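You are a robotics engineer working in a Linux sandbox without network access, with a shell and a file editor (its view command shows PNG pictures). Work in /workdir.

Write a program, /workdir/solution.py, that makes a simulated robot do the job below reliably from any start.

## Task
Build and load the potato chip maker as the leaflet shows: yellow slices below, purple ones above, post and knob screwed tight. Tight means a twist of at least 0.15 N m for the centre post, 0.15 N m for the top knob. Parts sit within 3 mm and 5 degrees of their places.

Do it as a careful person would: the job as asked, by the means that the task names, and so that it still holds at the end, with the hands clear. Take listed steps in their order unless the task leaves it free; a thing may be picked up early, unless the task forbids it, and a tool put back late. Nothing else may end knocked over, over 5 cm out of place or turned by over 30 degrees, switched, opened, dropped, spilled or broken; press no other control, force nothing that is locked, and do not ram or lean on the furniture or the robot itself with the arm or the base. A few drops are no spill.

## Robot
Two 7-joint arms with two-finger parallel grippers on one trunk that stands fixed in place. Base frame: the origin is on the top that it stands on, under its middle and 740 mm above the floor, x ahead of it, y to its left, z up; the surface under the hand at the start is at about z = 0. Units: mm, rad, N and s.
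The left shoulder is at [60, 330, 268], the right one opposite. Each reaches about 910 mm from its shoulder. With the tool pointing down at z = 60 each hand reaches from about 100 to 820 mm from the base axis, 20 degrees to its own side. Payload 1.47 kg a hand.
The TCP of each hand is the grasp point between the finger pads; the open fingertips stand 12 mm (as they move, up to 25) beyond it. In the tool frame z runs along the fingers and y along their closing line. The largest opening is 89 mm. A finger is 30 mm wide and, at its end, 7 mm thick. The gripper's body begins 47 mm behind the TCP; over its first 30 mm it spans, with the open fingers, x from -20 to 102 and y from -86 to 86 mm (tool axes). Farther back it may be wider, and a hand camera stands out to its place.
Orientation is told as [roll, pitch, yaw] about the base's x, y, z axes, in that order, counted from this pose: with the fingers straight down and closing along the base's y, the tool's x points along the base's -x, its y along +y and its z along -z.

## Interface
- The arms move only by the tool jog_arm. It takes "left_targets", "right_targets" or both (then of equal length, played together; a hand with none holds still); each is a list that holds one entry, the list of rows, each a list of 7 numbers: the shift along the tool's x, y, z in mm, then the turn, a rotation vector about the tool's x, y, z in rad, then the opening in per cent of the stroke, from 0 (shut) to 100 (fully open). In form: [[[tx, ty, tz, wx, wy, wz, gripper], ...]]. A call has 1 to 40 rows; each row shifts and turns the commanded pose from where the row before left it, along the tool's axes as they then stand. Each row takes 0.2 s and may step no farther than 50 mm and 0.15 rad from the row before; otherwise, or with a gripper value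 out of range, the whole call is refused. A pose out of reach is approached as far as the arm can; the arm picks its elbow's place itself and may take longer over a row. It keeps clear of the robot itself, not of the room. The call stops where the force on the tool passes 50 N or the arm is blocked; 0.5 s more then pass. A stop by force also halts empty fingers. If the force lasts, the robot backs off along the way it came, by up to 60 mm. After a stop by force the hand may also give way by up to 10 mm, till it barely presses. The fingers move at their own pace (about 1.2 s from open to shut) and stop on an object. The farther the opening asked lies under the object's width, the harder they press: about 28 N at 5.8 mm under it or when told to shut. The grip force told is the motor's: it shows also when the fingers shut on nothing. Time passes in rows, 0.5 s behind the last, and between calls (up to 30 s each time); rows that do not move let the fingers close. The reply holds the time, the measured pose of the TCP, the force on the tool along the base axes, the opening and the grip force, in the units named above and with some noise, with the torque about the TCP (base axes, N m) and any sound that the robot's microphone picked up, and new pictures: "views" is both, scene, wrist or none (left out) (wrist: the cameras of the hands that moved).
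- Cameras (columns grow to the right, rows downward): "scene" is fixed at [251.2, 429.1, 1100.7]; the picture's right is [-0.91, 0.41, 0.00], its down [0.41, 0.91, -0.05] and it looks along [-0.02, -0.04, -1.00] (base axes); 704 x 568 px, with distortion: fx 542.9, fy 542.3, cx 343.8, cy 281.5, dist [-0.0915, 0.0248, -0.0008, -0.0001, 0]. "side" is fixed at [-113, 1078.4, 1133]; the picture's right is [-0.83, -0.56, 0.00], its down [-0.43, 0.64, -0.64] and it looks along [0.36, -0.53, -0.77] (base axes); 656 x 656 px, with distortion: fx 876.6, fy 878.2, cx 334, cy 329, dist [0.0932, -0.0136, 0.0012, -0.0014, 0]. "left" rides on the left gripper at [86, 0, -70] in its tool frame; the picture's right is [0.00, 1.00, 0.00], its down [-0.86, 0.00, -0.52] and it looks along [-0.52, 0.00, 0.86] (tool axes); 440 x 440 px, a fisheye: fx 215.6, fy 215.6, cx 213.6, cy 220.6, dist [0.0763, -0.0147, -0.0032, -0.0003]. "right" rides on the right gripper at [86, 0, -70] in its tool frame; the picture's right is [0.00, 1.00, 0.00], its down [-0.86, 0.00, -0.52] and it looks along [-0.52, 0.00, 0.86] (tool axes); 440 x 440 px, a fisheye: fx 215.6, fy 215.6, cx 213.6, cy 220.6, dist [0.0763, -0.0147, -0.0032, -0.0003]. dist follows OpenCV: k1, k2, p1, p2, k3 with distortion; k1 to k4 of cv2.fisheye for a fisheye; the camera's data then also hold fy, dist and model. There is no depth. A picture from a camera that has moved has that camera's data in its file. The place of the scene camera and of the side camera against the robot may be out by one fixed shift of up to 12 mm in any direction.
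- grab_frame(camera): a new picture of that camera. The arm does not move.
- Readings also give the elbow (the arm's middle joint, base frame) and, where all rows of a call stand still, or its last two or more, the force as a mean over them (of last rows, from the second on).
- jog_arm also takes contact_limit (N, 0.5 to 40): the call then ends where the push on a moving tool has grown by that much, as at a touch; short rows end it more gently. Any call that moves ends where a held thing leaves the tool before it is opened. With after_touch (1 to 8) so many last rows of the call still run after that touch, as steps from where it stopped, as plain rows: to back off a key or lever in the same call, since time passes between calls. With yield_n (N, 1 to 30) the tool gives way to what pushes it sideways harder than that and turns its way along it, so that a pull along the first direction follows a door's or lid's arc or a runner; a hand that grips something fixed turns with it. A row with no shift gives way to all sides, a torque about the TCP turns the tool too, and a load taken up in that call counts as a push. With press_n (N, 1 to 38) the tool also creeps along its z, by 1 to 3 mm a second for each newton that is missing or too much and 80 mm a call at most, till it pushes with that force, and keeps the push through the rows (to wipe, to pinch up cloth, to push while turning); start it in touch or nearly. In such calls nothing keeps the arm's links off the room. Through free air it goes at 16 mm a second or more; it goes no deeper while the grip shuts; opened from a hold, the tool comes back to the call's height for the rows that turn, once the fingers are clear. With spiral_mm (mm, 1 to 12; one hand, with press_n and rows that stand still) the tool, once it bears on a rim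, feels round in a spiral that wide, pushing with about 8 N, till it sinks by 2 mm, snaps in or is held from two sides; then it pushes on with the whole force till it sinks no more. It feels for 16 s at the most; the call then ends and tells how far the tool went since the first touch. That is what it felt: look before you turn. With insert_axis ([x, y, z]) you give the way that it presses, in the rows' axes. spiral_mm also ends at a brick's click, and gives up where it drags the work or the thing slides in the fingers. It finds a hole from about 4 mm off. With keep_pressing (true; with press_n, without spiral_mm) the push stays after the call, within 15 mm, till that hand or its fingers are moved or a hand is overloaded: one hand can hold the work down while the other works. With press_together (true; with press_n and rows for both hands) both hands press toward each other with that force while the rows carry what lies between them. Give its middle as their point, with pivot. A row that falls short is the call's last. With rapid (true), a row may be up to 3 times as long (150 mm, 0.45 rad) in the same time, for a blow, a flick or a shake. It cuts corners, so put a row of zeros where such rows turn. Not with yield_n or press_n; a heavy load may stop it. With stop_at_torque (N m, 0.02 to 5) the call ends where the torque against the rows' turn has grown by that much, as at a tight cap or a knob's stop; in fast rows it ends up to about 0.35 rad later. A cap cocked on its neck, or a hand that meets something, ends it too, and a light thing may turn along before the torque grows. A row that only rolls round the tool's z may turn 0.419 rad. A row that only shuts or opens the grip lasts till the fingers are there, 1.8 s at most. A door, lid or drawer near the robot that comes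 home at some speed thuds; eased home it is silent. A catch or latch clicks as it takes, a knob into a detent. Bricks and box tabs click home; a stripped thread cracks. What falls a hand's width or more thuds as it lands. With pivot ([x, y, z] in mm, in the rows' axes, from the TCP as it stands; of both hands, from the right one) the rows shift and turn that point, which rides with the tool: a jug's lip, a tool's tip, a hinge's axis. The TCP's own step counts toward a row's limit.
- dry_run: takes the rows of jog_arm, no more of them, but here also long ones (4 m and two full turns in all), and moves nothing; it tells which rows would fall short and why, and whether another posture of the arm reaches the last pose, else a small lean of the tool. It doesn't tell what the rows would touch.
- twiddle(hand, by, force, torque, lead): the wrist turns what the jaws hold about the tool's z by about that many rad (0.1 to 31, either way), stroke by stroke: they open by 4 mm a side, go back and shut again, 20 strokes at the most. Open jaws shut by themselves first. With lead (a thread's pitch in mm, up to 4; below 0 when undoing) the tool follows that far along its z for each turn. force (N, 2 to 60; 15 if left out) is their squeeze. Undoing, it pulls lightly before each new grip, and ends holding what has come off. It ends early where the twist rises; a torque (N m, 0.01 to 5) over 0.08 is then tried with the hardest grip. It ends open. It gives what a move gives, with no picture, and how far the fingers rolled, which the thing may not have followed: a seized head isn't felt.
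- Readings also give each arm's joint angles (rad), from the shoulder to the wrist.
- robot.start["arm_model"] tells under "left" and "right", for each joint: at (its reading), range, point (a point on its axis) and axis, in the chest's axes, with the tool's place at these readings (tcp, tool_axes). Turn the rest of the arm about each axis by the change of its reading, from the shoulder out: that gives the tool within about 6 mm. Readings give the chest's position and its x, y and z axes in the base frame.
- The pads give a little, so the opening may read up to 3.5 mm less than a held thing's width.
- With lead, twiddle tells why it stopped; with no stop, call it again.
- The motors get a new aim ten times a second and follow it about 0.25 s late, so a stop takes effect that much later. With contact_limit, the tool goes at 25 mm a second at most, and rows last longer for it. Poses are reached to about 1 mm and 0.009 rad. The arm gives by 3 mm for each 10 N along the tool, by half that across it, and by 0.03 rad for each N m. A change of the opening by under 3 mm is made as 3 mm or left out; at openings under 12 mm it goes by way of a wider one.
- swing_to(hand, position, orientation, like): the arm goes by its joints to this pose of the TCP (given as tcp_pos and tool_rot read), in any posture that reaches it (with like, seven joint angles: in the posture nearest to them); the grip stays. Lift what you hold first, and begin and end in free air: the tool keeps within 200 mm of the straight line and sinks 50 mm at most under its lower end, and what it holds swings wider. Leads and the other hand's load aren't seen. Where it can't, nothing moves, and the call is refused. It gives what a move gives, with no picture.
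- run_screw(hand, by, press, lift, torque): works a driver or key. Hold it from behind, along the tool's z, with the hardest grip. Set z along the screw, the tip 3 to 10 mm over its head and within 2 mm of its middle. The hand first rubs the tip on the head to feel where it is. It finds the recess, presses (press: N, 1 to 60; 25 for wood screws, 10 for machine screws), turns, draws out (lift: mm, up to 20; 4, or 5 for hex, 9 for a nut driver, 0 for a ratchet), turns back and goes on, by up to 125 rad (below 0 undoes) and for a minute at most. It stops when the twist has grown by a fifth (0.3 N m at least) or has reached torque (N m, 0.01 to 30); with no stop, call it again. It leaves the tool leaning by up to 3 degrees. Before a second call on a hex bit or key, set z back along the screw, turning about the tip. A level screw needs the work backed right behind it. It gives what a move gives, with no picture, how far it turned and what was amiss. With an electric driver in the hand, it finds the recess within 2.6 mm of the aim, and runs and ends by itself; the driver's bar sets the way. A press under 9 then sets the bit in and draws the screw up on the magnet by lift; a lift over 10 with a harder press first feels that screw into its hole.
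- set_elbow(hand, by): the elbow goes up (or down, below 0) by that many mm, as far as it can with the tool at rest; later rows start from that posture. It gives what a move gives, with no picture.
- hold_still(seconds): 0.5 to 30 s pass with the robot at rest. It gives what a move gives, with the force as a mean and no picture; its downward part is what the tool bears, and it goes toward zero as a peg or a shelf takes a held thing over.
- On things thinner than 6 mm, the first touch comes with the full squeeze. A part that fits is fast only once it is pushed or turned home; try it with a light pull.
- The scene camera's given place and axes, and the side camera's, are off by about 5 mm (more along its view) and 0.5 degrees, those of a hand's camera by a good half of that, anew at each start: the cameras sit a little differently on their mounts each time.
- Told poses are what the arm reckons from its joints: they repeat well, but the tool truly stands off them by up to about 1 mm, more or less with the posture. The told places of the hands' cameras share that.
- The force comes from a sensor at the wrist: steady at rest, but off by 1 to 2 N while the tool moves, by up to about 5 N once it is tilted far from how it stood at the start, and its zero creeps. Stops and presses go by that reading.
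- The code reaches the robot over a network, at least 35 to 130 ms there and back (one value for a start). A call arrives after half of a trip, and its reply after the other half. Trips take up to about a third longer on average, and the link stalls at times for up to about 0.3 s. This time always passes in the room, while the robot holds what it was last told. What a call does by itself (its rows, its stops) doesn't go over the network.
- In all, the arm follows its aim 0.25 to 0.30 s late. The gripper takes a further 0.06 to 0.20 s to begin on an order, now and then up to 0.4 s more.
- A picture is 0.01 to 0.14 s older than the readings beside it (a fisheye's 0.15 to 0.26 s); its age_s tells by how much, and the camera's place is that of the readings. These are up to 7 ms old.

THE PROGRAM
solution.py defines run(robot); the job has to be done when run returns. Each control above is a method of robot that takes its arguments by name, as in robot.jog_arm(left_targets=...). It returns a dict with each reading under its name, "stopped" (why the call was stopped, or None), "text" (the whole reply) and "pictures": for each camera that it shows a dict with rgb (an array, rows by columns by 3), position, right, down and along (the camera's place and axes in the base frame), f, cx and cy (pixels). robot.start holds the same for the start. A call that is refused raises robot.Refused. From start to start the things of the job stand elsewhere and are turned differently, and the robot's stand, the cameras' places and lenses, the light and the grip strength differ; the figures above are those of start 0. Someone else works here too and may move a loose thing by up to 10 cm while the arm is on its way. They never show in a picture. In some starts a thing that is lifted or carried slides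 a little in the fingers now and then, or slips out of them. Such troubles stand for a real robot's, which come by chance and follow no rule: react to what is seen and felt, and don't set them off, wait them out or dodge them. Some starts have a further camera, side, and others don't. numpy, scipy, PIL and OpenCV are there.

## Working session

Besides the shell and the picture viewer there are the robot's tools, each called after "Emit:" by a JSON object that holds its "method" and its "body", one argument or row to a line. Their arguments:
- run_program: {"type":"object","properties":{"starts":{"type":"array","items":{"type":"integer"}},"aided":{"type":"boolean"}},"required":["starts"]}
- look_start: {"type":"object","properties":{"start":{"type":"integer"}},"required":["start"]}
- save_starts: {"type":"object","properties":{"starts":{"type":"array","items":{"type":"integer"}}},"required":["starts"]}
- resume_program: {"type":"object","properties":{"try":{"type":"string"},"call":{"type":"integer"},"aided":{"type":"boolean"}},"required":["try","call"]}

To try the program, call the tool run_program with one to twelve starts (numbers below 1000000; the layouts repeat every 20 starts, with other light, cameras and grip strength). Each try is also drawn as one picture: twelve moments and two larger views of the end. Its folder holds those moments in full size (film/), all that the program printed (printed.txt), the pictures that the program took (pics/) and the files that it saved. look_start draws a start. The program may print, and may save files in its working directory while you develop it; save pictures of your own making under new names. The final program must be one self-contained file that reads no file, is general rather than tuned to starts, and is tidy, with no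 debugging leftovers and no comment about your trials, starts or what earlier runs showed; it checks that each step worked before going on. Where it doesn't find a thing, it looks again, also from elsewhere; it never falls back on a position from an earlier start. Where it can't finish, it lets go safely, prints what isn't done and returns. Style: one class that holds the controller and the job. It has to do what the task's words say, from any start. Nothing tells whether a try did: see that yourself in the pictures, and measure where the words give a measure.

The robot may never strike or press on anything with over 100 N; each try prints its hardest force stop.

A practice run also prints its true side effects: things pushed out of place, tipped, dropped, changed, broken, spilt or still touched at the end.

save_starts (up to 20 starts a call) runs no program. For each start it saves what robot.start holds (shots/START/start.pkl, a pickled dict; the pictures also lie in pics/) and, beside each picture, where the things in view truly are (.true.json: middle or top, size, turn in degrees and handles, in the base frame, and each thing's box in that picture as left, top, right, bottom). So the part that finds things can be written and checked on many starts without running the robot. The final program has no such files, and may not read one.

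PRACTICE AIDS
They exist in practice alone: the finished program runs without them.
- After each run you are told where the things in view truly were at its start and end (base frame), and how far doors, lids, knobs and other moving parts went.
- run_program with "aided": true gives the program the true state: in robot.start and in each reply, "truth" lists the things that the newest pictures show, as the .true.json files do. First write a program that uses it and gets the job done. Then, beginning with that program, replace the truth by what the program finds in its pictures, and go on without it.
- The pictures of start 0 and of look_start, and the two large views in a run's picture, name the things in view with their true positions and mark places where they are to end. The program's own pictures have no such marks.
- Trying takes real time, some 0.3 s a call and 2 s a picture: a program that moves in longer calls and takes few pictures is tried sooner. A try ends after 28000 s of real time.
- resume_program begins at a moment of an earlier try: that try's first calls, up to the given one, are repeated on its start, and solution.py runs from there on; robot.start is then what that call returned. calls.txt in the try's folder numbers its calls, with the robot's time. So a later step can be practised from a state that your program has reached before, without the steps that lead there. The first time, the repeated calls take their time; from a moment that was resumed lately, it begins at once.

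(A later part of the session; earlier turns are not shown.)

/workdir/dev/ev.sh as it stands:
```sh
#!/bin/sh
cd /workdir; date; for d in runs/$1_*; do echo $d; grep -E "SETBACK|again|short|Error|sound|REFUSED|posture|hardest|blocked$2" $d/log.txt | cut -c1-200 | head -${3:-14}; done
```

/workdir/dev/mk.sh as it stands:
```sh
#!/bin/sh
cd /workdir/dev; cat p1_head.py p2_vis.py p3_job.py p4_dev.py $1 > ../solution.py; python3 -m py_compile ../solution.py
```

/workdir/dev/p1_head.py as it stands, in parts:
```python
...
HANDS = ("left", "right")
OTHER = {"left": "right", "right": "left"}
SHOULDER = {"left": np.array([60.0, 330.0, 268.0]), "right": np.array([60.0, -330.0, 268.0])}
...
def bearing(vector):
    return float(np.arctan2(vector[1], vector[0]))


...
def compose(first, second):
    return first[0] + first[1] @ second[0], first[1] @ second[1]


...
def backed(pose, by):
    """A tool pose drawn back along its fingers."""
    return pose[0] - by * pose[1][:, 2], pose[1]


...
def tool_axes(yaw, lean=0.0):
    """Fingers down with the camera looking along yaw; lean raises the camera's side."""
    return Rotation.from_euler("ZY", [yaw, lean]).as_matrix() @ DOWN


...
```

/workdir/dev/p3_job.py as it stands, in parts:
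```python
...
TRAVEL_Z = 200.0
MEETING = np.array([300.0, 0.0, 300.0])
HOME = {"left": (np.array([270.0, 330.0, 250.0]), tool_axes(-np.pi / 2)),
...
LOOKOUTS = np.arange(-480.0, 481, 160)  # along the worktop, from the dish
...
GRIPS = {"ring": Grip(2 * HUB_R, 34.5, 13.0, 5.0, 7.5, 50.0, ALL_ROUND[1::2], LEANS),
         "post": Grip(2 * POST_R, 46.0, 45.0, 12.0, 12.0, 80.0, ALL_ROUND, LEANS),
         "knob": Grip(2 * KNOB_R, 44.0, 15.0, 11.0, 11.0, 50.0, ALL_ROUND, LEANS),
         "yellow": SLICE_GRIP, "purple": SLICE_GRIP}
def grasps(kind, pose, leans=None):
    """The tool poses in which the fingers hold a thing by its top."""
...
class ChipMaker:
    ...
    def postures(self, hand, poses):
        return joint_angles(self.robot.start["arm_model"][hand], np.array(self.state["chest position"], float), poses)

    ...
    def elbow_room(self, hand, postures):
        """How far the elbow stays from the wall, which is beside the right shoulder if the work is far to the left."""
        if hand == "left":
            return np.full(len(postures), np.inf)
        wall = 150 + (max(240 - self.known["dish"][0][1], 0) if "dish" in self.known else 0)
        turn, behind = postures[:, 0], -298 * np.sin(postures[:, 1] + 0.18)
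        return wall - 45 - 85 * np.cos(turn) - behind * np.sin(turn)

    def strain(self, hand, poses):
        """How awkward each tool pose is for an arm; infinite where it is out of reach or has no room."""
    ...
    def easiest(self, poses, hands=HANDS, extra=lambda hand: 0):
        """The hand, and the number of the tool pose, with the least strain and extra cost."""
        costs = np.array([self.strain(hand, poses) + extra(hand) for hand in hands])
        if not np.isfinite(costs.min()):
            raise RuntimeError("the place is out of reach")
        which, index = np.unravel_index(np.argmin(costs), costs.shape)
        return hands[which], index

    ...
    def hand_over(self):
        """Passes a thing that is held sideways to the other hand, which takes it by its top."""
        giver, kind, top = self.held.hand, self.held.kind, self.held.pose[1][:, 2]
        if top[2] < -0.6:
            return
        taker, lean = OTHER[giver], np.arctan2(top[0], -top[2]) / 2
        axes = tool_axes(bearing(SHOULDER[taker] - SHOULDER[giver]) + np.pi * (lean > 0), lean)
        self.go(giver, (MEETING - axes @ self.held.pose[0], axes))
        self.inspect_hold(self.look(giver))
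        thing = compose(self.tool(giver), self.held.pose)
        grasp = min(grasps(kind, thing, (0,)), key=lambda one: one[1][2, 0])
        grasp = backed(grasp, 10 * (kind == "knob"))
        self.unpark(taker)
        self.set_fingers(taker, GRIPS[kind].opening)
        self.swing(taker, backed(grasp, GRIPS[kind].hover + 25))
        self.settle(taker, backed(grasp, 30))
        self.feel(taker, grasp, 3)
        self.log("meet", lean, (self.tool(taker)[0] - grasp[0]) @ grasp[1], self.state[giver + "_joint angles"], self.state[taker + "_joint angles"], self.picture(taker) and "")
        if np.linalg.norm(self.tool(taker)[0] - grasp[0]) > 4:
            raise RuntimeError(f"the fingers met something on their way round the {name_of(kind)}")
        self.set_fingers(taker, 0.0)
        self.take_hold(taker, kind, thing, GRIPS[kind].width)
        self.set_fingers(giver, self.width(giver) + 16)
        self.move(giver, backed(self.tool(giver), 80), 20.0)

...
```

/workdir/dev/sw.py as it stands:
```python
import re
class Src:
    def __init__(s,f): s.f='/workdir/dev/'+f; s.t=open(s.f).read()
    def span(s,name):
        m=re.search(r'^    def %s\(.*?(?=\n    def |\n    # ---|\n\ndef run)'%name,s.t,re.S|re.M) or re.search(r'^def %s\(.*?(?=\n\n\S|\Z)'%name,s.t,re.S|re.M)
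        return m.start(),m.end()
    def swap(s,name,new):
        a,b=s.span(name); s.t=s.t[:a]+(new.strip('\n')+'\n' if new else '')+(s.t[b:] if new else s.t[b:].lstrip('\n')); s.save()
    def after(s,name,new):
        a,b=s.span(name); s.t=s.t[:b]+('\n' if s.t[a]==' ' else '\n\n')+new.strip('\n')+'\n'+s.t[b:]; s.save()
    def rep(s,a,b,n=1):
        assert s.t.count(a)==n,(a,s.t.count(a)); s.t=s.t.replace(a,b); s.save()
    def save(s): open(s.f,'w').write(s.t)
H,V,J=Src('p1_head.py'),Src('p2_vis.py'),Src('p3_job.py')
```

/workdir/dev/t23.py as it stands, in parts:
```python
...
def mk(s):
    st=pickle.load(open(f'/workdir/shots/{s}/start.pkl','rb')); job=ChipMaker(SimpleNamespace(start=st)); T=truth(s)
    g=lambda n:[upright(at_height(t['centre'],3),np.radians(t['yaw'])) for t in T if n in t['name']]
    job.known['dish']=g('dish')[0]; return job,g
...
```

```bash
cd /workdir/dev; sed -i 's/CAMERA/CAM0/g' lib.py; python3 t23.py
```

```text
0 [225.  76.] | rings l 0.0 l0 o403; l 0.0 l0 o403; | post l 0.4 l0 o457 / l 0.0 l0 o520 | knob l 0.4 l0 o215 / l 0.0 l0 o283
1 [221.  -1.] | rings l 0.2 l0 o464; l 0.0 l0 o461; | post l 0.4 l0 o513 / l 0.0 l0 o580 | knob l 0.4 l0 o280 / l 0.0 l0 o348
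2 [ 205. -318.] | rings r 0.7 l7 o198 w406; r 0.0 l0 o288 w293; | post r 0.4 l0 o285 w309 / r 0.0 l0 o352 w309 | knob r 2.1 l20 o127 w237 / r 2.1 l20 o154 w284
3 [166. -29.] | rings l 1.8 l0 o467; l 0.0 l0 o460; | post l 0.5 l0 o514 / l 0.0 l0 o580 | knob l 1.0 l0 o244 / l 0.1 l0 o304
4 [ 261. -280.] | rings r 0.3 l0 o192 w338; r 0.0 l0 o342 w259; | post r 0.3 l0 o305 w268 / r 0.0 l0 o363 w268 | knob l 2.2 l0 o550 / l 1.6 l0 o610
5 [229. -78.] | rings l 1.4 l0 o539; l 0.0 l0 o537; | post r 0.3 l0 o256 w102 / r 0.0 l0 o312 w102 | knob r 0.4 l0 o215 w60 / r 0.0 l0 o283 w60
6 [ 178. -455.] | rings r 0.0 l0 o254 w570; r 0.0 l0 o290 w445; | post r 0.4 l0 o328 w407 / r 0.0 l0 o391 w408 | knob r 1.7 l14 o93 w504 / r 1.5 l14 o171 w557
7 [ 236. -384.] | rings r 0.0 l0 o246 w457; r 0.0 l0 o313 w351; | post r 0.4 l0 o334 w338 / r 0.0 l0 o402 w338 | knob r 1.6 l14 o104 w338 / r 1.5 l14 o183 w401
8 [ 215. -244.] | rings r 1.5 l14 o174 w293; r 0.0 l0 o304 w248; | post r 0.3 l0 o261 w276 / r 0.0 l0 o318 w276 | knob l 2.7 l0 o498 / l 2.1 l0 o559
9 [ 281. -113.] | rings l 1.1 l0 o591; l 0.0 l0 o596; | post r 0.3 l0 o277 w64 / r 0.0 l0 o336 w64 | knob l 0.5 l0 o409 / l 0.0 l0 o474
10 [169.  79.] | rings l 0.3 l0 o311; l 0.0 l0 o370; | post l 0.4 l0 o424 / l 0.0 l0 o491 | knob l 0.4 l0 o185 / l 0.0 l0 o253
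11 [ 215. -282.] | rings r 1.5 l14 o169 w181; r 0.0 l0 o300 w119; | post r 0.4 l0 o271 w143 / r 0.0 l0 o337 w143 | knob l 2.7 l0 o543 / l 2.4 l0 o596
12 [271. -68.] | rings l 0.7 l0 o549; l 0.0 l0 o550; | post l 1.3 l7 o627 / l 1.2 l7 o657 | knob l 0.5 l0 o364 / l 0.0 l0 o430
13 [ 216. -173.] | rings l 2.6 l0 o620; r 0.0 l0 o297 w124; | post r 0.4 l0 o243 w147 / r 0.0 l0 o310 w147 | knob l 1.8 l0 o435 / l 1.3 l0 o494
14 [ 224. -280.] | rings r 1.0 l7 o165 w338; r 0.0 l0 o306 w255; | post r 0.3 l0 o273 w277 / r 0.0 l0 o336 w277 | knob l 2.8 l0 o534 / l 2.2 l0 o595
15 [241.  72.] | rings l 0.0 l0 o412; l 0.0 l0 o416; | post l 0.3 l0 o472 / l 0.0 l0 o530 | knob l 0.4 l0 o227 / l 0.0 l0 o295
16 [151.   1.] | rings l 1.4 l0 o384; l 0.0 l0 o426; | post l 0.5 l0 o479 / l 0.0 l0 o545 | knob l 0.4 l0 o253 / l 0.0 l0 o310
17 [ 196. -464.] | rings r 0.0 l0 o290 w531; r 0.0 l0 o293 w445; | post r 0.3 l0 o348 w405 / r 0.0 l0 o406 w405 | knob r 1.6 l14 o112 w624 / r 1.5 l14 o188 w535
18 [ 247. -273.] | rings r 0.8 l7 o188 w225; r 0.0 l0 o327 w159; | post r 0.3 l0 o289 w175 / r 0.0 l0 o347 w175 | knob l 2.3 l0 o538 / l 1.7 l0 o598
19 [230. -76.] | rings l 1.4 l0 o539; l 0.0 l0 o537; | post l 1.2 l0 o590 / l 0.8 l0 o658 | knob l 0.5 l0 o354 / l 0.1 l0 o418
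[[ 0.   -0.33  0.    2.22  0.    1.25  1.57]
 [ 0.   -0.61  0.    1.65  0.    2.09  1.57]]
[300, 0, 300] -0.9 [-48. -34.] [2.7 1.  1.6] [2.7 1.  0. ] [-47. -33.] [2.7 1.  1.6] [2.7 1.  3.1]
[300, 0, 300] -0.78 [-47. -43.] [2.6 0.8 1.8] [2.6 0.8 0.2] [-46. -42.] [2.6 0.8 1.8] [2.6 0.8 0.2]
[300, 0, 300] -0.6 [-40. -45.] [2.5 0.6 2. ] [2.5 0.6 0.4] [-38. -45.] [2.5 0.6 2. ] [2.5 0.6 0.4]
[300, 0, 300] 0.6 [-40. -45.] [2.5 0.6 1.1] [2.5 0.6 2.7] [-38. -45.] [2.5 0.6 1.1] [2.5 0.6 0.4]
[300, 0, 300] 0.78 [-47. -42.] [2.6 0.8 1.4] [2.6 0.8 2.9] [-46. -42.] [2.6 0.8 1.4] [2.6 0.8 0.2]
[300, 0, 300] 0.9 [-48. -34.] [2.7 1.  1.5] [2.7 1.  0. ] [-47. -33.] [2.7 1.  1.5] [2.7 1.  3.1]
[360, 50, 320] -0.9 [ -3. -16.] [2.5 1.  1.5] [2.4 1.  0.1] [  0. -16.] [2.4 1.  1.6] [2.5 1.  3.3]
[360, 50, 320] -0.78 [  1. -14.] [2.4 0.8 1.6] [2.3 0.8 0.2] [  4. -14.] [2.3 0.8 1.8] [2.4 0.8 0. ]
[360, 50, 320] -0.6 [11. -4.] [2.4 0.6 1.8] [2.2 0.6 0.4] [14. -4.] [2.2 0.6 2. ] [2.3 0.6 0.2]
[360, 50, 320] 0.6 [11. -4.] [2.4 0.6 1.4] [2.2 0.6 2.7] [14. -4.] [2.2 0.6 1.1] [2.3 0.6 0.2]
[360, 50, 320] 0.78 [  1. -14.] [2.4 0.8 1.6] [2.3 0.8 2.9] [  4. -14.] [2.3 0.8 1.4] [2.4 0.8 0. ]
[360, 50, 320] 0.9 [ -3. -16.] [2.5 1.  1.7] [2.4 1.  0.1] [  0. -16.] [2.4 1.  1.6] [2.5 1.  3.3]
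[380, 60, 330] -0.9 [ 9. -6.] [2.4 1.  1.4] [2.3 1.  0.1] [12. -6.] [2.3 1.  1.6] [2.4 1.  3.3]
[380, 60, 330] -0.78 [13. -3.] [2.4 0.8 1.6] [2.2 0.8 0.2] [17. -3.] [2.2 0.8 1.8] [2.4 0.8 0. ]
[380, 60, 330] -0.6 [25.  9.] [2.3 0.6 1.8] [2.1 0.6 0.4] [28.  8.] [2.1 0.6 2. ] [2.3 0.6 0.2]
[380, 60, 330] 0.6 [25.  9.] [2.3 0.6 1.4] [2.1 0.6 2.7] [27.  8.] [2.1 0.6 1.1] [2.3 0.6 0.2]
[380, 60, 330] 0.78 [13. -3.] [2.4 0.8 1.6] [2.2 0.8 2.9] [17. -3.] [2.2 0.8 1.4] [2.4 0.8 0. ]
[380, 60, 330] 0.9 [ 9. -6.] [2.4 1.  1.7] [2.3 1.  0.1] [12. -6.] [2.3 1.  1.5] [2.4 1.  3.3]
```

```bash
cd /workdir/dev; cat > _e.py <<'EOF'
from sw import *
J.rep('MEETING = np.array([300.0, 0.0, 300.0])','MEETING = np.array([380.0, 160.0, 310.0])')
J.rep('''        grasp = min(grasps(kind, thing, (0,)), key=lambda one: one[1][2, 0])
        grasp = backed(grasp, 10 * (kind == "knob"))
''','''        options = [backed(grasp, 10 * (kind == "knob")) for grasp in grasps(kind, thing, (0,))]
        grasp = options[self.easiest(options, (taker,), lambda _: [4 * axes[2, 0] for _, axes in options])[1]]
''')
EOF
python3 _e.py; cat > t24.py <<'EOF'
from t23 import *
job,g=mk(0)
for kind in ('yellow','post'):
    for lean in (-.9,-.78,-.6,.6,.9):
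      o=[]
      for giver in HANDS:
        taker=OTHER[giver]; axes=tool_axes(bearing(SHOULDER[taker]-SHOULDER[giver])+np.pi*(lean>0),lean); top=np.array([np.sin(2*lean),0,-np.cos(2*lean)])
        hp=(np.array([0,0,20.]),np.array([[0,1,0],np.cross(top,[0,1,0]),top]).T); tool=(MEETING-axes@hp[0],axes); thing=compose(tool,hp)
        options=grasps(kind,thing,(0,)); gr=options[job.easiest(options, (taker,), lambda _: [4 * axes[2, 0] for _, axes in options])[1]]
        a=job.postures(giver,[tool,backed(tool,80)]); b=job.postures(taker,[gr,backed(gr,GRIPS[kind].hover+25)])
        o.append((np.minimum(job.elbow_room(giver,a),job.elbow_room(taker,b)).round(),np.abs(a).max(0)[[3,4,6]].round(1),np.abs(b).max(0)[[3,4,6]].round(1)))
      print(kind,lean,*[x for y in o for x in y])
for s in (0,1,19,9,5,11,2,6,17):
    job,g=mk(s); o=[]
    for y in job.known['dish'][0][1]+LOOKOUTS:
        L=[(np.array([340.0, y, 240.0]), tool_axes(yaw)) for yaw in (np.pi, np.pi / 2, -np.pi / 2)]
        o.append('%d:%s'%(y,'/'.join('%.1f'%(job.strain(h,L)+[0,3,3]).min() for h in HANDS)))
    print(s,*o)
EOF
python3 t24.py
```

```text
yellow -0.9 [67. 26.] [2.5 0.9 1.2] [2.2 1.1 0.1] [73. 25.] [2.2 1.1 1.7] [2.4 0.9 0.4]
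yellow -0.78 [72. 35.] [2.4 0.8 1.3] [2.1 0.8 0.3] [78. 34.] [2.1 0.8 1.9] [2.4 0.8 0.3]
yellow -0.6 [86. 56.] [2.4 0.6 1.5] [1.9 0.5 0.6] [91. 56.] [2.  0.5 2.2] [2.4 0.6 0.1]
yellow 0.6 [86. 56.] [2.4 0.6 1.7] [1.9 0.5 0.6] [91. 56.] [2.  0.5 1. ] [2.4 0.6 0.1]
yellow 0.9 [67. 26.] [2.5 0.9 2. ] [2.2 1.1 0.1] [73. 25.] [2.2 1.1 1.5] [2.4 0.9 0.4]
post -0.9 [48.  2.] [2.5 0.9 1.2] [2.2 1.  1.7] [73. 25.] [2.2 1.1 1.7] [2.4 0.9 1.2]
post -0.78 [55. 12.] [2.4 0.8 1.3] [2.1 0.8 1.9] [78. 34.] [2.1 0.8 1.9] [2.3 0.8 1.3]
post -0.6 [72. 38.] [2.4 0.6 1.5] [1.9 0.5 1.6] [91. 56.] [2.  0.5 2.2] [2.3 0.6 1.5]
post 0.6 [72. 38.] [2.4 0.6 1.7] [1.9 0.5 1.6] [91. 56.] [2.  0.5 1. ] [2.3 0.6 1.5]
post 0.9 [48.  2.] [2.5 0.9 2. ] [2.2 1.  1.7] [73. 25.] [2.2 1.1 1.5] [2.4 0.9 1.2]
0 -169:0.2/inf -9:0.2/0.1 151:0.1/0.2 311:0.0/inf 471:0.0/inf 631:0.1/inf 791:0.2/inf
1 -127:0.2/inf 33:0.1/0.2 193:0.0/0.2 353:0.0/inf 513:0.1/inf 673:0.2/inf 833:0.2/inf
19 -231:0.4/inf -71:0.2/1.3 89:0.1/0.2 249:0.0/0.6 409:0.0/inf 569:0.1/inf 729:0.2/inf
9 -286:inf/0.0 -126:0.2/0.1 34:0.1/0.2 194:0.0/0.2 354:0.0/inf 514:0.1/inf 674:0.2/inf
5 -333:inf/0.0 -173:0.2/0.1 -13:0.2/0.1 147:0.1/0.2 307:0.0/inf 467:0.0/inf 627:0.1/inf
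11 -343:inf/0.0 -183:0.2/0.0 -23:0.2/0.1 137:0.1/0.2 297:0.0/inf 457:0.0/inf 617:0.1/inf
2 -513:inf/0.1 -353:inf/0.0 -193:0.2/0.0 -33:0.2/0.1 127:0.1/0.2 287:0.0/inf 447:0.0/inf
6 -602:inf/0.1 -442:inf/0.0 -282:1.3/0.0 -122:0.2/0.1 38:0.1/0.2 198:0.0/0.2 358:0.0/inf
17 -625:inf/0.1 -465:inf/0.0 -305:inf/0.0 -145:0.2/0.1 15:0.1/0.2 175:0.1/0.2 335:0.0/inf
```

```bash
cd /workdir/dev; sed -i 's/MEETING = np.array(\[380.0, 160.0, 310.0\])/MEETING = np.array([380.0, 180.0, 310.0])/' p3_job.py; sed -i 's/hardest|blocked/blocked/' ev.sh; sed -i 's/echo \$d;/echo $d $(grep -o "so far.*" $d\/log.txt | tail -1);/' ev.sh; ./mk.sh
```

```text
(no output)
```

Emit:
{"method": "run_program", "body": {
  "starts": [210,211,212,213,214,215,216,217,218,219,221,222]
}}

```text
start 210: the program ran to its end; ended at 790 s after 508 calls; force stops 0; side effects: none; picture: runs/029_start210/film.png
truly, at the start (base frame, mm): drip dish middle [288.0, 358.0, 21.0], turned 31.0 degrees; slotted ring middle [177.0, -52.0, 13.0], turned -92.0 degrees; yellow potato slice middle [165.0, 613.0, 28.0], turned -89.0 degrees; yellow potato slice middle [209.0, 614.0, 28.0], turned -89.0 degrees; yellow potato slice middle [253.0, 615.0, 28.0], turned -89.0 degrees; yellow potato slice middle [297.0, 615.0, 28.0], turned -89.0 degrees; yellow potato slice middle [341.0, 616.0, 28.0], turned -89.0 degrees; yellow potato slice middle [385.0, 617.0, 28.0], turned -89.0 degrees; slotted ring middle [331.0, 32.0, 13.0], turned -92.0 degrees; purple potato slice middle [164.0, 693.0, 28.0], turned -89.0 degrees; purple potato slice middle [208.0, 694.0, 28.0], turned -89.0 degrees; purple potato slice middle [252.0, 695.0, 28.0], turned -89.0 degrees; purple potato slice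 middle [296.0, 695.0, 28.0], turned -89.0 degrees; purple potato slice middle [340.0, 696.0, 28.0], turned -89.0 degrees; purple potato slice middle [384.0, 697.0, 28.0], turned -89.0 degrees; centre post middle [340.0, -99.0, 49.0], turned 88.0 degrees
truly, at the end (base frame, mm): drip dish middle [289.0, 358.0, 21.0], turned 30.0 degrees; slotted ring middle [290.0, 357.0, 95.0], turned -85.0 degrees; yellow potato slice middle [335.0, 336.0, 35.0], turned 156.0 degrees; yellow potato slice middle [331.0, 386.0, 35.0], turned -144.0 degrees; yellow potato slice middle [294.0, 306.0, 35.0], turned 96.0 degrees; yellow potato slice middle [284.0, 408.0, 35.0], turned -84.0 degrees; yellow potato slice middle [247.0, 328.0, 35.0], turned -144.0 degrees; yellow potato slice middle [242.0, 378.0, 35.0], turned 156.0 degrees; slotted ring middle [289.0, 357.0, 19.0], turned -24.0 degrees; purple potato slice middle [332.0, 387.0, 111.0], turned -145.0 degrees; purple potato slice middle [336.0, 335.0, 111.0], turned 156.0 degrees; purple potato slice middle [285.0, 408.0, 111.0], turned -84.0 degrees; purple potato slice middle [295.0, 307.0, 111.0], turned 95.0 degrees; purple potato slice middle [246.0, 377.0, 111.0], turned 156.0 degrees; purple potato slice middle [250.0, 329.0, 111.0], turned -145.0 degrees; centre post middle [289.0, 358.0, 72.0], turned 139.0 degrees

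start 211: the program ran to its end; ended at 264 s after 179 calls; force stops 0; side effects: none; picture: runs/029_start211/film.png
truly, at the start (base frame, mm): drip dish middle [340.0, 137.0, 21.0], turned 78.0 degrees; slotted ring middle [234.0, -412.0, 13.0], turned -87.0 degrees; yellow potato slice middle [226.0, 325.0, 28.0], turned -88.0 degrees; yellow potato slice middle [270.0, 326.0, 28.0], turned -88.0 degrees; yellow potato slice middle [313.0, 328.0, 28.0], turned -88.0 degrees; yellow potato slice middle [357.0, 329.0, 28.0], turned -88.0 degrees; yellow potato slice middle [401.0, 331.0, 28.0], turned -88.0 degrees; yellow potato slice middle [445.0, 332.0, 28.0], turned -88.0 degrees; slotted ring middle [380.0, -316.0, 13.0], turned -87.0 degrees; purple potato slice middle [223.0, 405.0, 28.0], turned -88.0 degrees; purple potato slice middle [267.0, 406.0, 28.0], turned -88.0 degrees; purple potato slice middle [311.0, 407.0, 28.0], turned -88.0 degrees; purple potato slice middle [355.0, 409.0, 28.0], turned -88.0 degrees; purple potato slice middle [399.0, 410.0, 28.0], turned -88.0 degrees; purple potato slice middle [443.0, 412.0, 28.0], turned -88.0 degrees; centre post middle [401.0, -445.0, 49.0], turned 93.0 degrees
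truly, at the end (base frame, mm): drip dish middle [340.0, 137.0, 21.0], turned 78.0 degrees; slotted ring middle [340.0, 138.0, 19.0], turned -4.0 degrees; yellow potato slice middle [226.0, 325.0, 28.0], turned -88.0 degrees; yellow potato slice middle [390.0, 134.0, 35.0], turned -4.0 degrees; yellow potato slice middle [313.0, 98.0, 35.0], turned -124.0 degrees; yellow potato slice middle [367.0, 178.0, 35.0], turned 56.0 degrees; yellow potato slice middle [290.0, 142.0, 35.0], turned -4.0 degrees; yellow potato slice middle [318.0, 184.0, 35.0], turned -64.0 degrees; slotted ring middle [380.0, -316.0, 13.0], turned -87.0 degrees; purple potato slice middle [223.0, 405.0, 28.0], turned -88.0 degrees; purple potato slice middle [267.0, 406.0, 28.0], turned -88.0 degrees; purple potato slice middle [311.0, 407.0, 28.0], turned -88.0 degrees; purple potato slice middle [355.0, 409.0, 28.0], turned -88.0 degrees; purple potato slice middle [399.0, 410.0, 28.0], turned -88.0 degrees; purple potato slice middle [443.0, 412.0, 28.0], turned -88.0 degrees; centre post middle [401.0, -445.0, 49.0], turned 93.0 degrees
Not done: loading the yellow slices, screwing the centre post tight, checking the yellow slices, putting the upper ring on, screwing the top knob tight, loading the purple slices. Last trouble: the place is out of reach.

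start 212: the program ran to its end; ended at 876 s after 541 calls; force stops 0; side effects: none; picture: runs/029_start212/film.png
truly, at the start (base frame, mm): drip dish middle [328.0, 284.0, 21.0], turned 170.0 degrees; slotted ring middle [267.0, -201.0, 13.0], turned -97.0 degrees; yellow potato slice middle [232.0, 568.0, 28.0], turned -96.0 degrees; yellow potato slice middle [276.0, 563.0, 28.0], turned -96.0 degrees; yellow potato slice middle [320.0, 559.0, 28.0], turned -96.0 degrees; yellow potato slice middle [364.0, 554.0, 28.0], turned -96.0 degrees; yellow potato slice middle [408.0, 550.0, 28.0], turned -96.0 degrees; yellow potato slice middle [451.0, 546.0, 28.0], turned -96.0 degrees; slotted ring middle [426.0, -129.0, 13.0], turned -97.0 degrees; purple potato slice middle [240.0, 647.0, 28.0], turned -96.0 degrees; purple potato slice middle [284.0, 643.0, 28.0], turned -96.0 degrees; purple potato slice middle [328.0, 638.0, 28.0], turned -96.0 degrees; purple potato slice middle [372.0, 634.0, 28.0], turned -96.0 degrees; purple potato slice middle [416.0, 630.0, 28.0], turned -96.0 degrees; purple potato slice middle [459.0, 625.0, 28.0], turned -96.0 degrees; centre post middle [426.0, -260.0, 49.0], turned 83.0 degrees
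truly, at the end (base frame, mm): drip dish middle [327.0, 284.0, 21.0], turned 171.0 degrees; slotted ring middle [328.0, 285.0, 95.0], turned -39.0 degrees; yellow potato slice middle [375.0, 303.0, 35.0], turned -159.0 degrees; yellow potato slice middle [366.0, 254.0, 35.0], turned 140.0 degrees; yellow potato slice middle [336.0, 336.0, 35.0], turned -99.0 degrees; yellow potato slice middle [321.0, 233.0, 35.0], turned 81.0 degrees; yellow potato slice middle [283.0, 267.0, 35.0], turned -159.0 degrees; yellow potato slice middle [290.0, 316.0, 35.0], turned 142.0 degrees; slotted ring middle [328.0, 284.0, 19.0], turned -39.0 degrees; purple potato slice middle [375.0, 303.0, 111.0], turned -159.0 degrees; purple potato slice middle [368.0, 253.0, 111.0], turned 141.0 degrees; purple potato slice middle [336.0, 335.0, 111.0], turned -99.0 degrees; purple potato slice middle [281.0, 267.0, 111.0], turned -159.0 degrees; purple potato slice middle [321.0, 237.0, 111.0], turned 81.0 degrees; purple potato slice middle [290.0, 316.0, 111.0], turned 141.0 degrees; centre post middle [327.0, 284.0, 72.0], turned 135.0 degrees

start 213: the program ran to its end; ended at 875 s after 551 calls; force stops 0; side effects: none; picture: runs/029_start213/film.png
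truly, at the start (base frame, mm): drip dish middle [332.0, 117.0, 21.0], turned -17.0 degrees; slotted ring middle [226.0, -305.0, 13.0], turned -91.0 degrees; yellow potato slice middle [230.0, 372.0, 28.0], turned -75.0 degrees; yellow potato slice middle [273.0, 384.0, 28.0], turned -75.0 degrees; yellow potato slice middle [315.0, 395.0, 28.0], turned -75.0 degrees; yellow potato slice middle [358.0, 406.0, 28.0], turned -75.0 degrees; yellow potato slice middle [400.0, 418.0, 28.0], turned -75.0 degrees; yellow potato slice middle [443.0, 429.0, 28.0], turned -75.0 degrees; slotted ring middle [378.0, -218.0, 13.0], turned -91.0 degrees; purple potato slice middle [210.0, 450.0, 28.0], turned -75.0 degrees; purple potato slice middle [252.0, 461.0, 28.0], turned -75.0 degrees; purple potato slice middle [295.0, 472.0, 28.0], turned -75.0 degrees; purple potato slice middle [337.0, 484.0, 28.0], turned -75.0 degrees; purple potato slice middle [380.0, 495.0, 28.0], turned -75.0 degrees; purple potato slice middle [422.0, 506.0, 28.0], turned -75.0 degrees; centre post middle [390.0, -348.0, 49.0], turned 89.0 degrees
truly, at the end (base frame, mm): drip dish middle [330.0, 117.0, 21.0], turned -19.0 degrees; slotted ring middle [331.0, 117.0, 19.0], turned -68.0 degrees; yellow potato slice middle [349.0, 70.0, 35.0], turned 111.0 degrees; yellow potato slice middle [379.0, 109.0, 35.0], turned -9.0 degrees; yellow potato slice middle [301.0, 79.0, 35.0], turned -129.0 degrees; yellow potato slice middle [363.0, 156.0, 35.0], turned 51.0 degrees; yellow potato slice middle [281.0, 124.0, 35.0], turned -9.0 degrees; yellow potato slice middle [313.0, 162.0, 35.0], turned -68.0 degrees; slotted ring middle [331.0, 117.0, 95.0], turned -68.0 degrees; purple potato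 slice middle [381.0, 111.0, 111.0], turned 172.0 degrees; purple potato slice middle [349.0, 72.0, 111.0], turned 111.0 degrees; purple potato slice middle [362.0, 155.0, 111.0], turned -128.0 degrees; purple potato slice middle [300.0, 77.0, 111.0], turned 52.0 degrees; purple potato slice middle [312.0, 163.0, 111.0], turned 112.0 degrees; purple potato slice middle [282.0, 124.0, 111.0], turned 172.0 degrees; centre post middle [330.0, 117.0, 72.0], turned 140.0 degrees

start 214: the program ran to its end; ended at 863 s after 548 calls; force stops 0; side effects: none; picture: runs/029_start214/film.png
truly, at the start (base frame, mm): drip dish middle [328.0, 3.0, 21.0], turned -93.0 degrees; slotted ring middle [236.0, -413.0, 13.0], turned -90.0 degrees; yellow potato slice middle [240.0, 294.0, 28.0], turned -85.0 degrees; yellow potato slice middle [284.0, 298.0, 28.0], turned -85.0 degrees; yellow potato slice middle [328.0, 302.0, 28.0], turned -85.0 degrees; yellow potato slice middle [372.0, 306.0, 28.0], turned -85.0 degrees; yellow potato slice middle [416.0, 310.0, 28.0], turned -85.0 degrees; yellow potato slice middle [459.0, 314.0, 28.0], turned -85.0 degrees; slotted ring middle [386.0, -322.0, 13.0], turned -90.0 degrees; purple potato slice middle [233.0, 374.0, 28.0], turned -85.0 degrees; purple potato slice middle [277.0, 378.0, 28.0], turned -85.0 degrees; purple potato slice middle [321.0, 382.0, 28.0], turned -85.0 degrees; purple potato slice middle [364.0, 386.0, 28.0], turned -85.0 degrees; purple potato slice middle [408.0, 390.0, 28.0], turned -85.0 degrees; purple potato slice middle [452.0, 394.0, 28.0], turned -85.0 degrees; centre post middle [401.0, -452.0, 49.0], turned 90.0 degrees
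truly, at the end (base frame, mm): drip dish middle [328.0, 3.0, 21.0], turned -93.0 degrees; slotted ring middle [329.0, 3.0, 19.0], turned -21.0 degrees; yellow potato slice middle [376.0, -15.0, 35.0], turned -22.0 degrees; yellow potato slice middle [336.0, -45.0, 35.0], turned -82.0 degrees; yellow potato slice middle [367.0, 34.0, 35.0], turned 38.0 degrees; yellow potato slice middle [290.0, -28.0, 35.0], turned -142.0 degrees; yellow potato slice middle [321.0, 53.0, 35.0], turned -81.0 degrees; yellow potato slice middle [282.0, 22.0, 35.0], turned -21.0 degrees; slotted ring middle [328.0, 4.0, 95.0], turned -23.0 degrees; purple potato slice middle [373.0, -15.0, 111.0], turned 157.0 degrees; purple potato slice middle [334.0, -48.0, 111.0], turned 97.0 degrees; purple potato slice middle [369.0, 35.0, 111.0], turned -143.0 degrees; purple potato slice middle [288.0, -28.0, 111.0], turned 37.0 degrees; purple potato slice middle [322.0, 52.0, 111.0], turned 97.0 degrees; purple potato slice middle [283.0, 23.0, 111.0], turned 157.0 degrees; centre post middle [328.0, 3.0, 72.0], turned 174.0 degrees

start 215: the program ran to its end; ended at 790 s after 515 calls; force stops 0; side effects: none; picture: runs/029_start215/film.png
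truly, at the start (base frame, mm): drip dish middle [348.0, 321.0, 21.0], turned -76.0 degrees; slotted ring middle [248.0, -60.0, 13.0], turned -92.0 degrees; yellow potato slice middle [234.0, 613.0, 28.0], turned -97.0 degrees; yellow potato slice middle [278.0, 608.0, 28.0], turned -97.0 degrees; yellow potato slice middle [322.0, 602.0, 28.0], turned -97.0 degrees; yellow potato slice middle [365.0, 597.0, 28.0], turned -97.0 degrees; yellow potato slice middle [409.0, 592.0, 28.0], turned -97.0 degrees; yellow potato slice middle [453.0, 587.0, 28.0], turned -97.0 degrees; slotted ring middle [402.0, 25.0, 13.0], turned -92.0 degrees; purple potato slice middle [244.0, 692.0, 28.0], turned -97.0 degrees; purple potato slice middle [287.0, 687.0, 28.0], turned -97.0 degrees; purple potato slice middle [331.0, 682.0, 28.0], turned -97.0 degrees; purple potato slice middle [375.0, 677.0, 28.0], turned -97.0 degrees; purple potato slice middle [419.0, 671.0, 28.0], turned -97.0 degrees; purple potato slice middle [462.0, 666.0, 28.0], turned -97.0 degrees; centre post middle [412.0, -105.0, 49.0], turned 88.0 degrees
truly, at the end (base frame, mm): drip dish middle [348.0, 321.0, 21.0], turned -77.0 degrees; slotted ring middle [349.0, 321.0, 19.0], turned -31.0 degrees; yellow potato slice middle [393.0, 295.0, 35.0], turned 149.0 degrees; yellow potato slice middle [395.0, 345.0, 35.0], turned -151.0 degrees; yellow potato slice middle [349.0, 270.0, 35.0], turned 89.0 degrees; yellow potato slice middle [351.0, 372.0, 35.0], turned -91.0 degrees; yellow potato slice middle [307.0, 298.0, 35.0], turned -151.0 degrees; yellow potato slice middle [308.0, 346.0, 35.0], turned 149.0 degrees; slotted ring middle [349.0, 320.0, 95.0], turned -33.0 degrees; purple potato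 slice middle [395.0, 344.0, 111.0], turned -153.0 degrees; purple potato slice middle [392.0, 293.0, 111.0], turned 147.0 degrees; purple potato slice middle [352.0, 372.0, 111.0], turned -92.0 degrees; purple potato slice middle [346.0, 269.0, 111.0], turned 87.0 degrees; purple potato slice middle [308.0, 347.0, 111.0], turned 147.0 degrees; purple potato slice middle [306.0, 298.0, 111.0], turned -153.0 degrees; centre post middle [348.0, 321.0, 72.0], turned 139.0 degrees

start 216: the program ran to its end; ended at 787 s after 510 calls; force stops 0; side effects: none; picture: runs/029_start216/film.png
truly, at the start (base frame, mm): drip dish middle [285.0, 307.0, 21.0], turned -11.0 degrees; slotted ring middle [167.0, -130.0, 13.0], turned -88.0 degrees; yellow potato slice middle [179.0, 522.0, 28.0], turned -81.0 degrees; yellow potato slice middle [222.0, 529.0, 28.0], turned -81.0 degrees; yellow potato slice middle [265.0, 536.0, 28.0], turned -81.0 degrees; yellow potato slice middle [309.0, 543.0, 28.0], turned -81.0 degrees; yellow potato slice middle [352.0, 550.0, 28.0], turned -81.0 degrees; yellow potato slice middle [396.0, 557.0, 28.0], turned -81.0 degrees; slotted ring middle [315.0, -36.0, 13.0], turned -88.0 degrees; purple potato slice middle [166.0, 601.0, 28.0], turned -81.0 degrees; purple potato slice middle [209.0, 608.0, 28.0], turned -81.0 degrees; purple potato slice middle [253.0, 615.0, 28.0], turned -81.0 degrees; purple potato slice middle [296.0, 622.0, 28.0], turned -81.0 degrees; purple potato slice middle [340.0, 629.0, 28.0], turned -81.0 degrees; purple potato slice middle [383.0, 636.0, 28.0], turned -81.0 degrees; centre post middle [334.0, -165.0, 49.0], turned 92.0 degrees
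truly, at the end (base frame, mm): drip dish middle [284.0, 309.0, 21.0], turned -10.0 degrees; slotted ring middle [285.0, 309.0, 19.0], turned -94.0 degrees; yellow potato slice middle [330.0, 332.0, 35.0], turned -154.0 degrees; yellow potato slice middle [328.0, 281.0, 35.0], turned 146.0 degrees; yellow potato slice middle [282.0, 259.0, 35.0], turned 85.0 degrees; yellow potato slice middle [289.0, 360.0, 35.0], turned -94.0 degrees; yellow potato slice middle [239.0, 286.0, 35.0], turned -154.0 degrees; yellow potato slice middle [243.0, 339.0, 35.0], turned 146.0 degrees; slotted ring middle [284.0, 310.0, 95.0], turned -36.0 degrees; purple potato slice middle [330.0, 331.0, 111.0], turned -156.0 degrees; purple potato slice middle [326.0, 281.0, 111.0], turned 144.0 degrees; purple potato slice middle [288.0, 360.0, 111.0], turned -96.0 degrees; purple potato slice middle [280.0, 260.0, 111.0], turned 84.0 degrees; purple potato slice middle [244.0, 339.0, 111.0], turned 144.0 degrees; purple potato slice middle [240.0, 290.0, 111.0], turned -155.0 degrees; centre post middle [284.0, 309.0, 72.0], turned 145.0 degrees

start 217: the program ran to its end; ended at 939 s after 599 calls; force stops 0; side effects: none; picture: runs/029_start217/film.png
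truly, at the start (base frame, mm): drip dish middle [362.0, -145.0, 21.0], turned -93.0 degrees; slotted ring middle [225.0, -593.0, 13.0], turned -83.0 degrees; yellow potato slice middle [232.0, 170.0, 28.0], turned -99.0 degrees; yellow potato slice middle [276.0, 163.0, 28.0], turned -99.0 degrees; yellow potato slice middle [319.0, 156.0, 28.0], turned -99.0 degrees; yellow potato slice middle [363.0, 149.0, 28.0], turned -99.0 degrees; yellow potato slice middle [406.0, 142.0, 28.0], turned -99.0 degrees; yellow potato slice middle [450.0, 135.0, 28.0], turned -99.0 degrees; slotted ring middle [363.0, -486.0, 13.0], turned -83.0 degrees; purple potato slice middle [245.0, 249.0, 28.0], turned -99.0 degrees; purple potato slice middle [289.0, 242.0, 28.0], turned -99.0 degrees; purple potato slice middle [332.0, 235.0, 28.0], turned -99.0 degrees; purple potato slice middle [375.0, 228.0, 28.0], turned -99.0 degrees; purple potato slice middle [419.0, 221.0, 28.0], turned -99.0 degrees; purple potato slice middle [462.0, 214.0, 28.0], turned -99.0 degrees; centre post middle [393.0, -613.0, 49.0], turned 97.0 degrees
truly, at the end (base frame, mm): drip dish middle [361.0, -146.0, 21.0], turned -93.0 degrees; slotted ring middle [362.0, -145.0, 19.0], turned -27.0 degrees; yellow potato slice middle [405.0, -168.0, 35.0], turned -29.0 degrees; yellow potato slice middle [364.0, -193.0, 35.0], turned -87.0 degrees; yellow potato slice middle [319.0, -172.0, 35.0], turned 33.0 degrees; yellow potato slice middle [404.0, -119.0, 35.0], turned 32.0 degrees; yellow potato slice middle [316.0, -121.0, 35.0], turned -27.0 degrees; yellow potato slice middle [360.0, -95.0, 35.0], turned -87.0 degrees; slotted ring middle [360.0, -145.0, 95.0], turned -29.0 degrees;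 purple potato slice middle [405.0, -170.0, 111.0], turned -29.0 degrees; purple potato slice middle [361.0, -193.0, 111.0], turned -89.0 degrees; purple potato slice middle [402.0, -120.0, 111.0], turned 30.0 degrees; purple potato slice middle [318.0, -170.0, 111.0], turned 30.0 degrees; purple potato slice middle [360.0, -95.0, 111.0], turned -90.0 degrees; purple potato slice middle [316.0, -120.0, 111.0], turned -29.0 degrees; centre post middle [361.0, -146.0, 72.0], turned 148.0 degrees

start 218: the program ran to its end; ended at 873 s after 534 calls; force stops 0; side effects: none; picture: runs/029_start218/film.png
truly, at the start (base frame, mm): drip dish middle [343.0, 99.0, 21.0], turned 169.0 degrees; slotted ring middle [255.0, -406.0, 13.0], turned -92.0 degrees; yellow potato slice middle [244.0, 330.0, 28.0], turned -86.0 degrees; yellow potato slice middle [288.0, 333.0, 28.0], turned -86.0 degrees; yellow potato slice middle [332.0, 337.0, 28.0], turned -86.0 degrees; yellow potato slice middle [375.0, 340.0, 28.0], turned -86.0 degrees; yellow potato slice middle [419.0, 343.0, 28.0], turned -86.0 degrees; yellow potato slice middle [463.0, 347.0, 28.0], turned -86.0 degrees; slotted ring middle [407.0, -321.0, 13.0], turned -92.0 degrees; purple potato slice middle [238.0, 410.0, 28.0], turned -86.0 degrees; purple potato slice middle [282.0, 413.0, 28.0], turned -86.0 degrees; purple potato slice middle [326.0, 417.0, 28.0], turned -86.0 degrees; purple potato slice middle [369.0, 420.0, 28.0], turned -86.0 degrees; purple potato slice middle [413.0, 423.0, 28.0], turned -86.0 degrees; purple potato slice middle [457.0, 426.0, 28.0], turned -86.0 degrees; centre post middle [418.0, -451.0, 49.0], turned 88.0 degrees
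truly, at the end (base frame, mm): drip dish middle [342.0, 99.0, 21.0], turned 170.0 degrees; slotted ring middle [343.0, 99.0, 19.0], turned -7.0 degrees; yellow potato slice middle [363.0, 52.0, 35.0], turned 113.0 degrees; yellow potato slice middle [391.0, 92.0, 35.0], turned -7.0 degrees; yellow potato slice middle [313.0, 60.0, 35.0], turned -127.0 degrees; yellow potato slice middle [372.0, 138.0, 35.0], turned 53.0 degrees; yellow potato slice middle [323.0, 146.0, 35.0], turned -67.0 degrees; yellow potato slice middle [292.0, 105.0, 35.0], turned -7.0 degrees; slotted ring middle [341.0, 99.0, 95.0], turned -9.0 degrees; purple potato slice middle [359.0, 53.0, 111.0], turned 111.0 degrees; purple potato slice middle [391.0, 90.0, 111.0], turned 171.0 degrees; purple potato slice middle [309.0, 58.0, 111.0], turned 52.0 degrees; purple potato slice middle [374.0, 139.0, 111.0], turned -129.0 degrees; purple potato slice middle [293.0, 106.0, 111.0], turned 171.0 degrees; purple potato slice middle [323.0, 144.0, 111.0], turned 111.0 degrees; centre post middle [342.0, 99.0, 72.0], turned 171.0 degrees

start 219: the program ran to its end; ended at 846 s after 542 calls; force stops 0; side effects: none; picture: runs/029_start219/film.png
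truly, at the start (base frame, mm): drip dish middle [324.0, 249.0, 21.0], turned 168.0 degrees; slotted ring middle [233.0, -207.0, 13.0], turned -94.0 degrees; yellow potato slice middle [231.0, 548.0, 28.0], turned -84.0 degrees; yellow potato slice middle [275.0, 553.0, 28.0], turned -84.0 degrees; yellow potato slice middle [319.0, 557.0, 28.0], turned -84.0 degrees; yellow potato slice middle [363.0, 562.0, 28.0], turned -84.0 degrees; yellow potato slice middle [406.0, 566.0, 28.0], turned -84.0 degrees; yellow potato slice middle [450.0, 571.0, 28.0], turned -84.0 degrees; slotted ring middle [390.0, -129.0, 13.0], turned -94.0 degrees; purple potato slice middle [223.0, 628.0, 28.0], turned -84.0 degrees; purple potato slice middle [267.0, 632.0, 28.0], turned -84.0 degrees; purple potato slice middle [311.0, 637.0, 28.0], turned -84.0 degrees; purple potato slice middle [355.0, 641.0, 28.0], turned -84.0 degrees; purple potato slice middle [398.0, 646.0, 28.0], turned -84.0 degrees; purple potato slice middle [442.0, 650.0, 28.0], turned -84.0 degrees; centre post middle [395.0, -260.0, 49.0], turned 86.0 degrees
truly, at the end (base frame, mm): drip dish middle [322.0, 249.0, 21.0], turned 168.0 degrees; slotted ring middle [323.0, 248.0, 95.0], turned -46.0 degrees; yellow potato slice middle [359.0, 212.0, 35.0], turned 134.0 degrees; yellow potato slice middle [373.0, 262.0, 35.0], turned -166.0 degrees; yellow potato slice middle [309.0, 201.0, 35.0], turned 74.0 degrees; yellow potato slice middle [337.0, 299.0, 35.0], turned -106.0 degrees; yellow potato slice middle [275.0, 237.0, 35.0], turned -167.0 degrees; yellow potato slice middle [290.0, 284.0, 35.0], turned 134.0 degrees; slotted ring middle [323.0, 249.0, 19.0], turned -46.0 degrees; purple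 potato slice middle [358.0, 213.0, 111.0], turned 134.0 degrees; purple potato slice middle [373.0, 260.0, 111.0], turned -166.0 degrees; purple potato slice middle [309.0, 199.0, 111.0], turned 75.0 degrees; purple potato slice middle [338.0, 297.0, 111.0], turned -106.0 degrees; purple potato slice middle [276.0, 236.0, 111.0], turned -166.0 degrees; purple potato slice middle [289.0, 282.0, 111.0], turned 134.0 degrees; centre post middle [322.0, 249.0, 72.0], turned 108.0 degrees

start 221: the program ran to its end; ended at 816 s after 504 calls; force stops 0; side effects: none; picture: runs/029_start221/film.png
truly, at the start (base frame, mm): drip dish middle [347.0, 353.0, 21.0], turned 86.0 degrees; slotted ring middle [247.0, -131.0, 13.0], turned -84.0 degrees; yellow potato slice middle [212.0, 646.0, 28.0], turned -104.0 degrees; yellow potato slice middle [255.0, 636.0, 28.0], turned -104.0 degrees; yellow potato slice middle [298.0, 625.0, 28.0], turned -104.0 degrees; yellow potato slice middle [340.0, 614.0, 28.0], turned -104.0 degrees; yellow potato slice middle [383.0, 603.0, 28.0], turned -104.0 degrees; yellow potato slice middle [426.0, 593.0, 28.0], turned -104.0 degrees; slotted ring middle [387.0, -26.0, 13.0], turned -84.0 degrees; purple potato slice middle [232.0, 724.0, 28.0], turned -104.0 degrees; purple potato slice middle [275.0, 713.0, 28.0], turned -104.0 degrees; purple potato slice middle [317.0, 703.0, 28.0], turned -104.0 degrees; purple potato slice middle [360.0, 692.0, 28.0], turned -104.0 degrees; purple potato slice middle [403.0, 681.0, 28.0], turned -104.0 degrees; purple potato slice middle [445.0, 670.0, 28.0], turned -104.0 degrees; centre post middle [415.0, -154.0, 49.0], turned 96.0 degrees
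truly, at the end (base frame, mm): drip dish middle [345.0, 352.0, 21.0], turned 87.0 degrees; slotted ring middle [346.0, 353.0, 19.0], turned -23.0 degrees; yellow potato slice middle [393.0, 333.0, 35.0], turned 157.0 degrees; yellow potato slice middle [386.0, 383.0, 35.0], turned -143.0 degrees; yellow potato slice middle [352.0, 302.0, 35.0], turned 97.0 degrees; yellow potato slice middle [340.0, 402.0, 35.0], turned -83.0 degrees; yellow potato slice middle [307.0, 324.0, 35.0], turned -143.0 degrees; yellow potato slice middle [301.0, 372.0, 35.0], turned 157.0 degrees; slotted ring middle [345.0, 352.0, 95.0], turned -23.0 degrees; purple potato slice middle [393.0, 333.0, 111.0], turned 158.0 degrees; purple potato slice middle [386.0, 384.0, 111.0], turned -143.0 degrees; purple potato slice middle [351.0, 302.0, 111.0], turned 97.0 degrees; purple potato slice middle [338.0, 403.0, 111.0], turned -82.0 degrees; purple potato slice middle [306.0, 323.0, 111.0], turned -143.0 degrees; purple potato slice middle [299.0, 371.0, 111.0], turned 157.0 degrees; centre post middle [345.0, 352.0, 72.0], turned 149.0 degrees

start 222: the program ran to its end; ended at 842 s after 519 calls; force stops 0; side effects: none; picture: runs/029_start222/film.png
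truly, at the start (base frame, mm): drip dish middle [326.0, -33.0, 21.0], turned -166.0 degrees; slotted ring middle [243.0, -446.0, 13.0], turned -79.0 degrees; yellow potato slice middle [217.0, 249.0, 28.0], turned -85.0 degrees; yellow potato slice middle [261.0, 252.0, 28.0], turned -85.0 degrees; yellow potato slice middle [305.0, 256.0, 28.0], turned -85.0 degrees; yellow potato slice middle [349.0, 260.0, 28.0], turned -85.0 degrees; yellow potato slice middle [393.0, 263.0, 28.0], turned -85.0 degrees; yellow potato slice middle [436.0, 267.0, 28.0], turned -85.0 degrees; slotted ring middle [373.0, -328.0, 13.0], turned -79.0 degrees; purple potato slice middle [210.0, 328.0, 28.0], turned -85.0 degrees; purple potato slice middle [254.0, 332.0, 28.0], turned -85.0 degrees; purple potato slice middle [298.0, 336.0, 28.0], turned -85.0 degrees; purple potato slice middle [342.0, 339.0, 28.0], turned -85.0 degrees; purple potato slice middle [386.0, 343.0, 28.0], turned -85.0 degrees; purple potato slice middle [430.0, 347.0, 28.0], turned -85.0 degrees; centre post middle [413.0, -453.0, 49.0], turned 101.0 degrees
truly, at the end (base frame, mm): drip dish middle [325.0, -33.0, 21.0], turned -166.0 degrees; slotted ring middle [326.0, -32.0, 19.0], turned 37.0 degrees; yellow potato slice middle [374.0, -51.0, 35.0], turned -23.0 degrees; yellow potato slice middle [332.0, -80.0, 35.0], turned -83.0 degrees; yellow potato slice middle [285.0, -63.0, 35.0], turned 37.0 degrees; yellow potato slice middle [365.0, -2.0, 35.0], turned 37.0 degrees; yellow potato slice middle [280.0, -12.0, 35.0], turned -23.0 degrees; yellow potato slice middle [320.0, 18.0, 35.0], turned -83.0 degrees; slotted ring middle [326.0, -32.0, 95.0], turned -22.0 degrees; purple potato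 slice middle [211.0, 328.0, 28.0], turned -85.0 degrees; purple potato slice middle [373.0, -51.0, 111.0], turned -22.0 degrees; purple potato slice middle [285.0, -63.0, 111.0], turned 37.0 degrees; purple potato slice middle [364.0, -2.0, 111.0], turned 37.0 degrees; purple potato slice middle [278.0, -12.0, 111.0], turned -22.0 degrees; purple potato slice middle [319.0, 19.0, 111.0], turned -82.0 degrees; centre post middle [325.0, -33.0, 72.0], turned -177.0 degrees
Not done: loading the purple slices. Last trouble: the place is out of reach.
```

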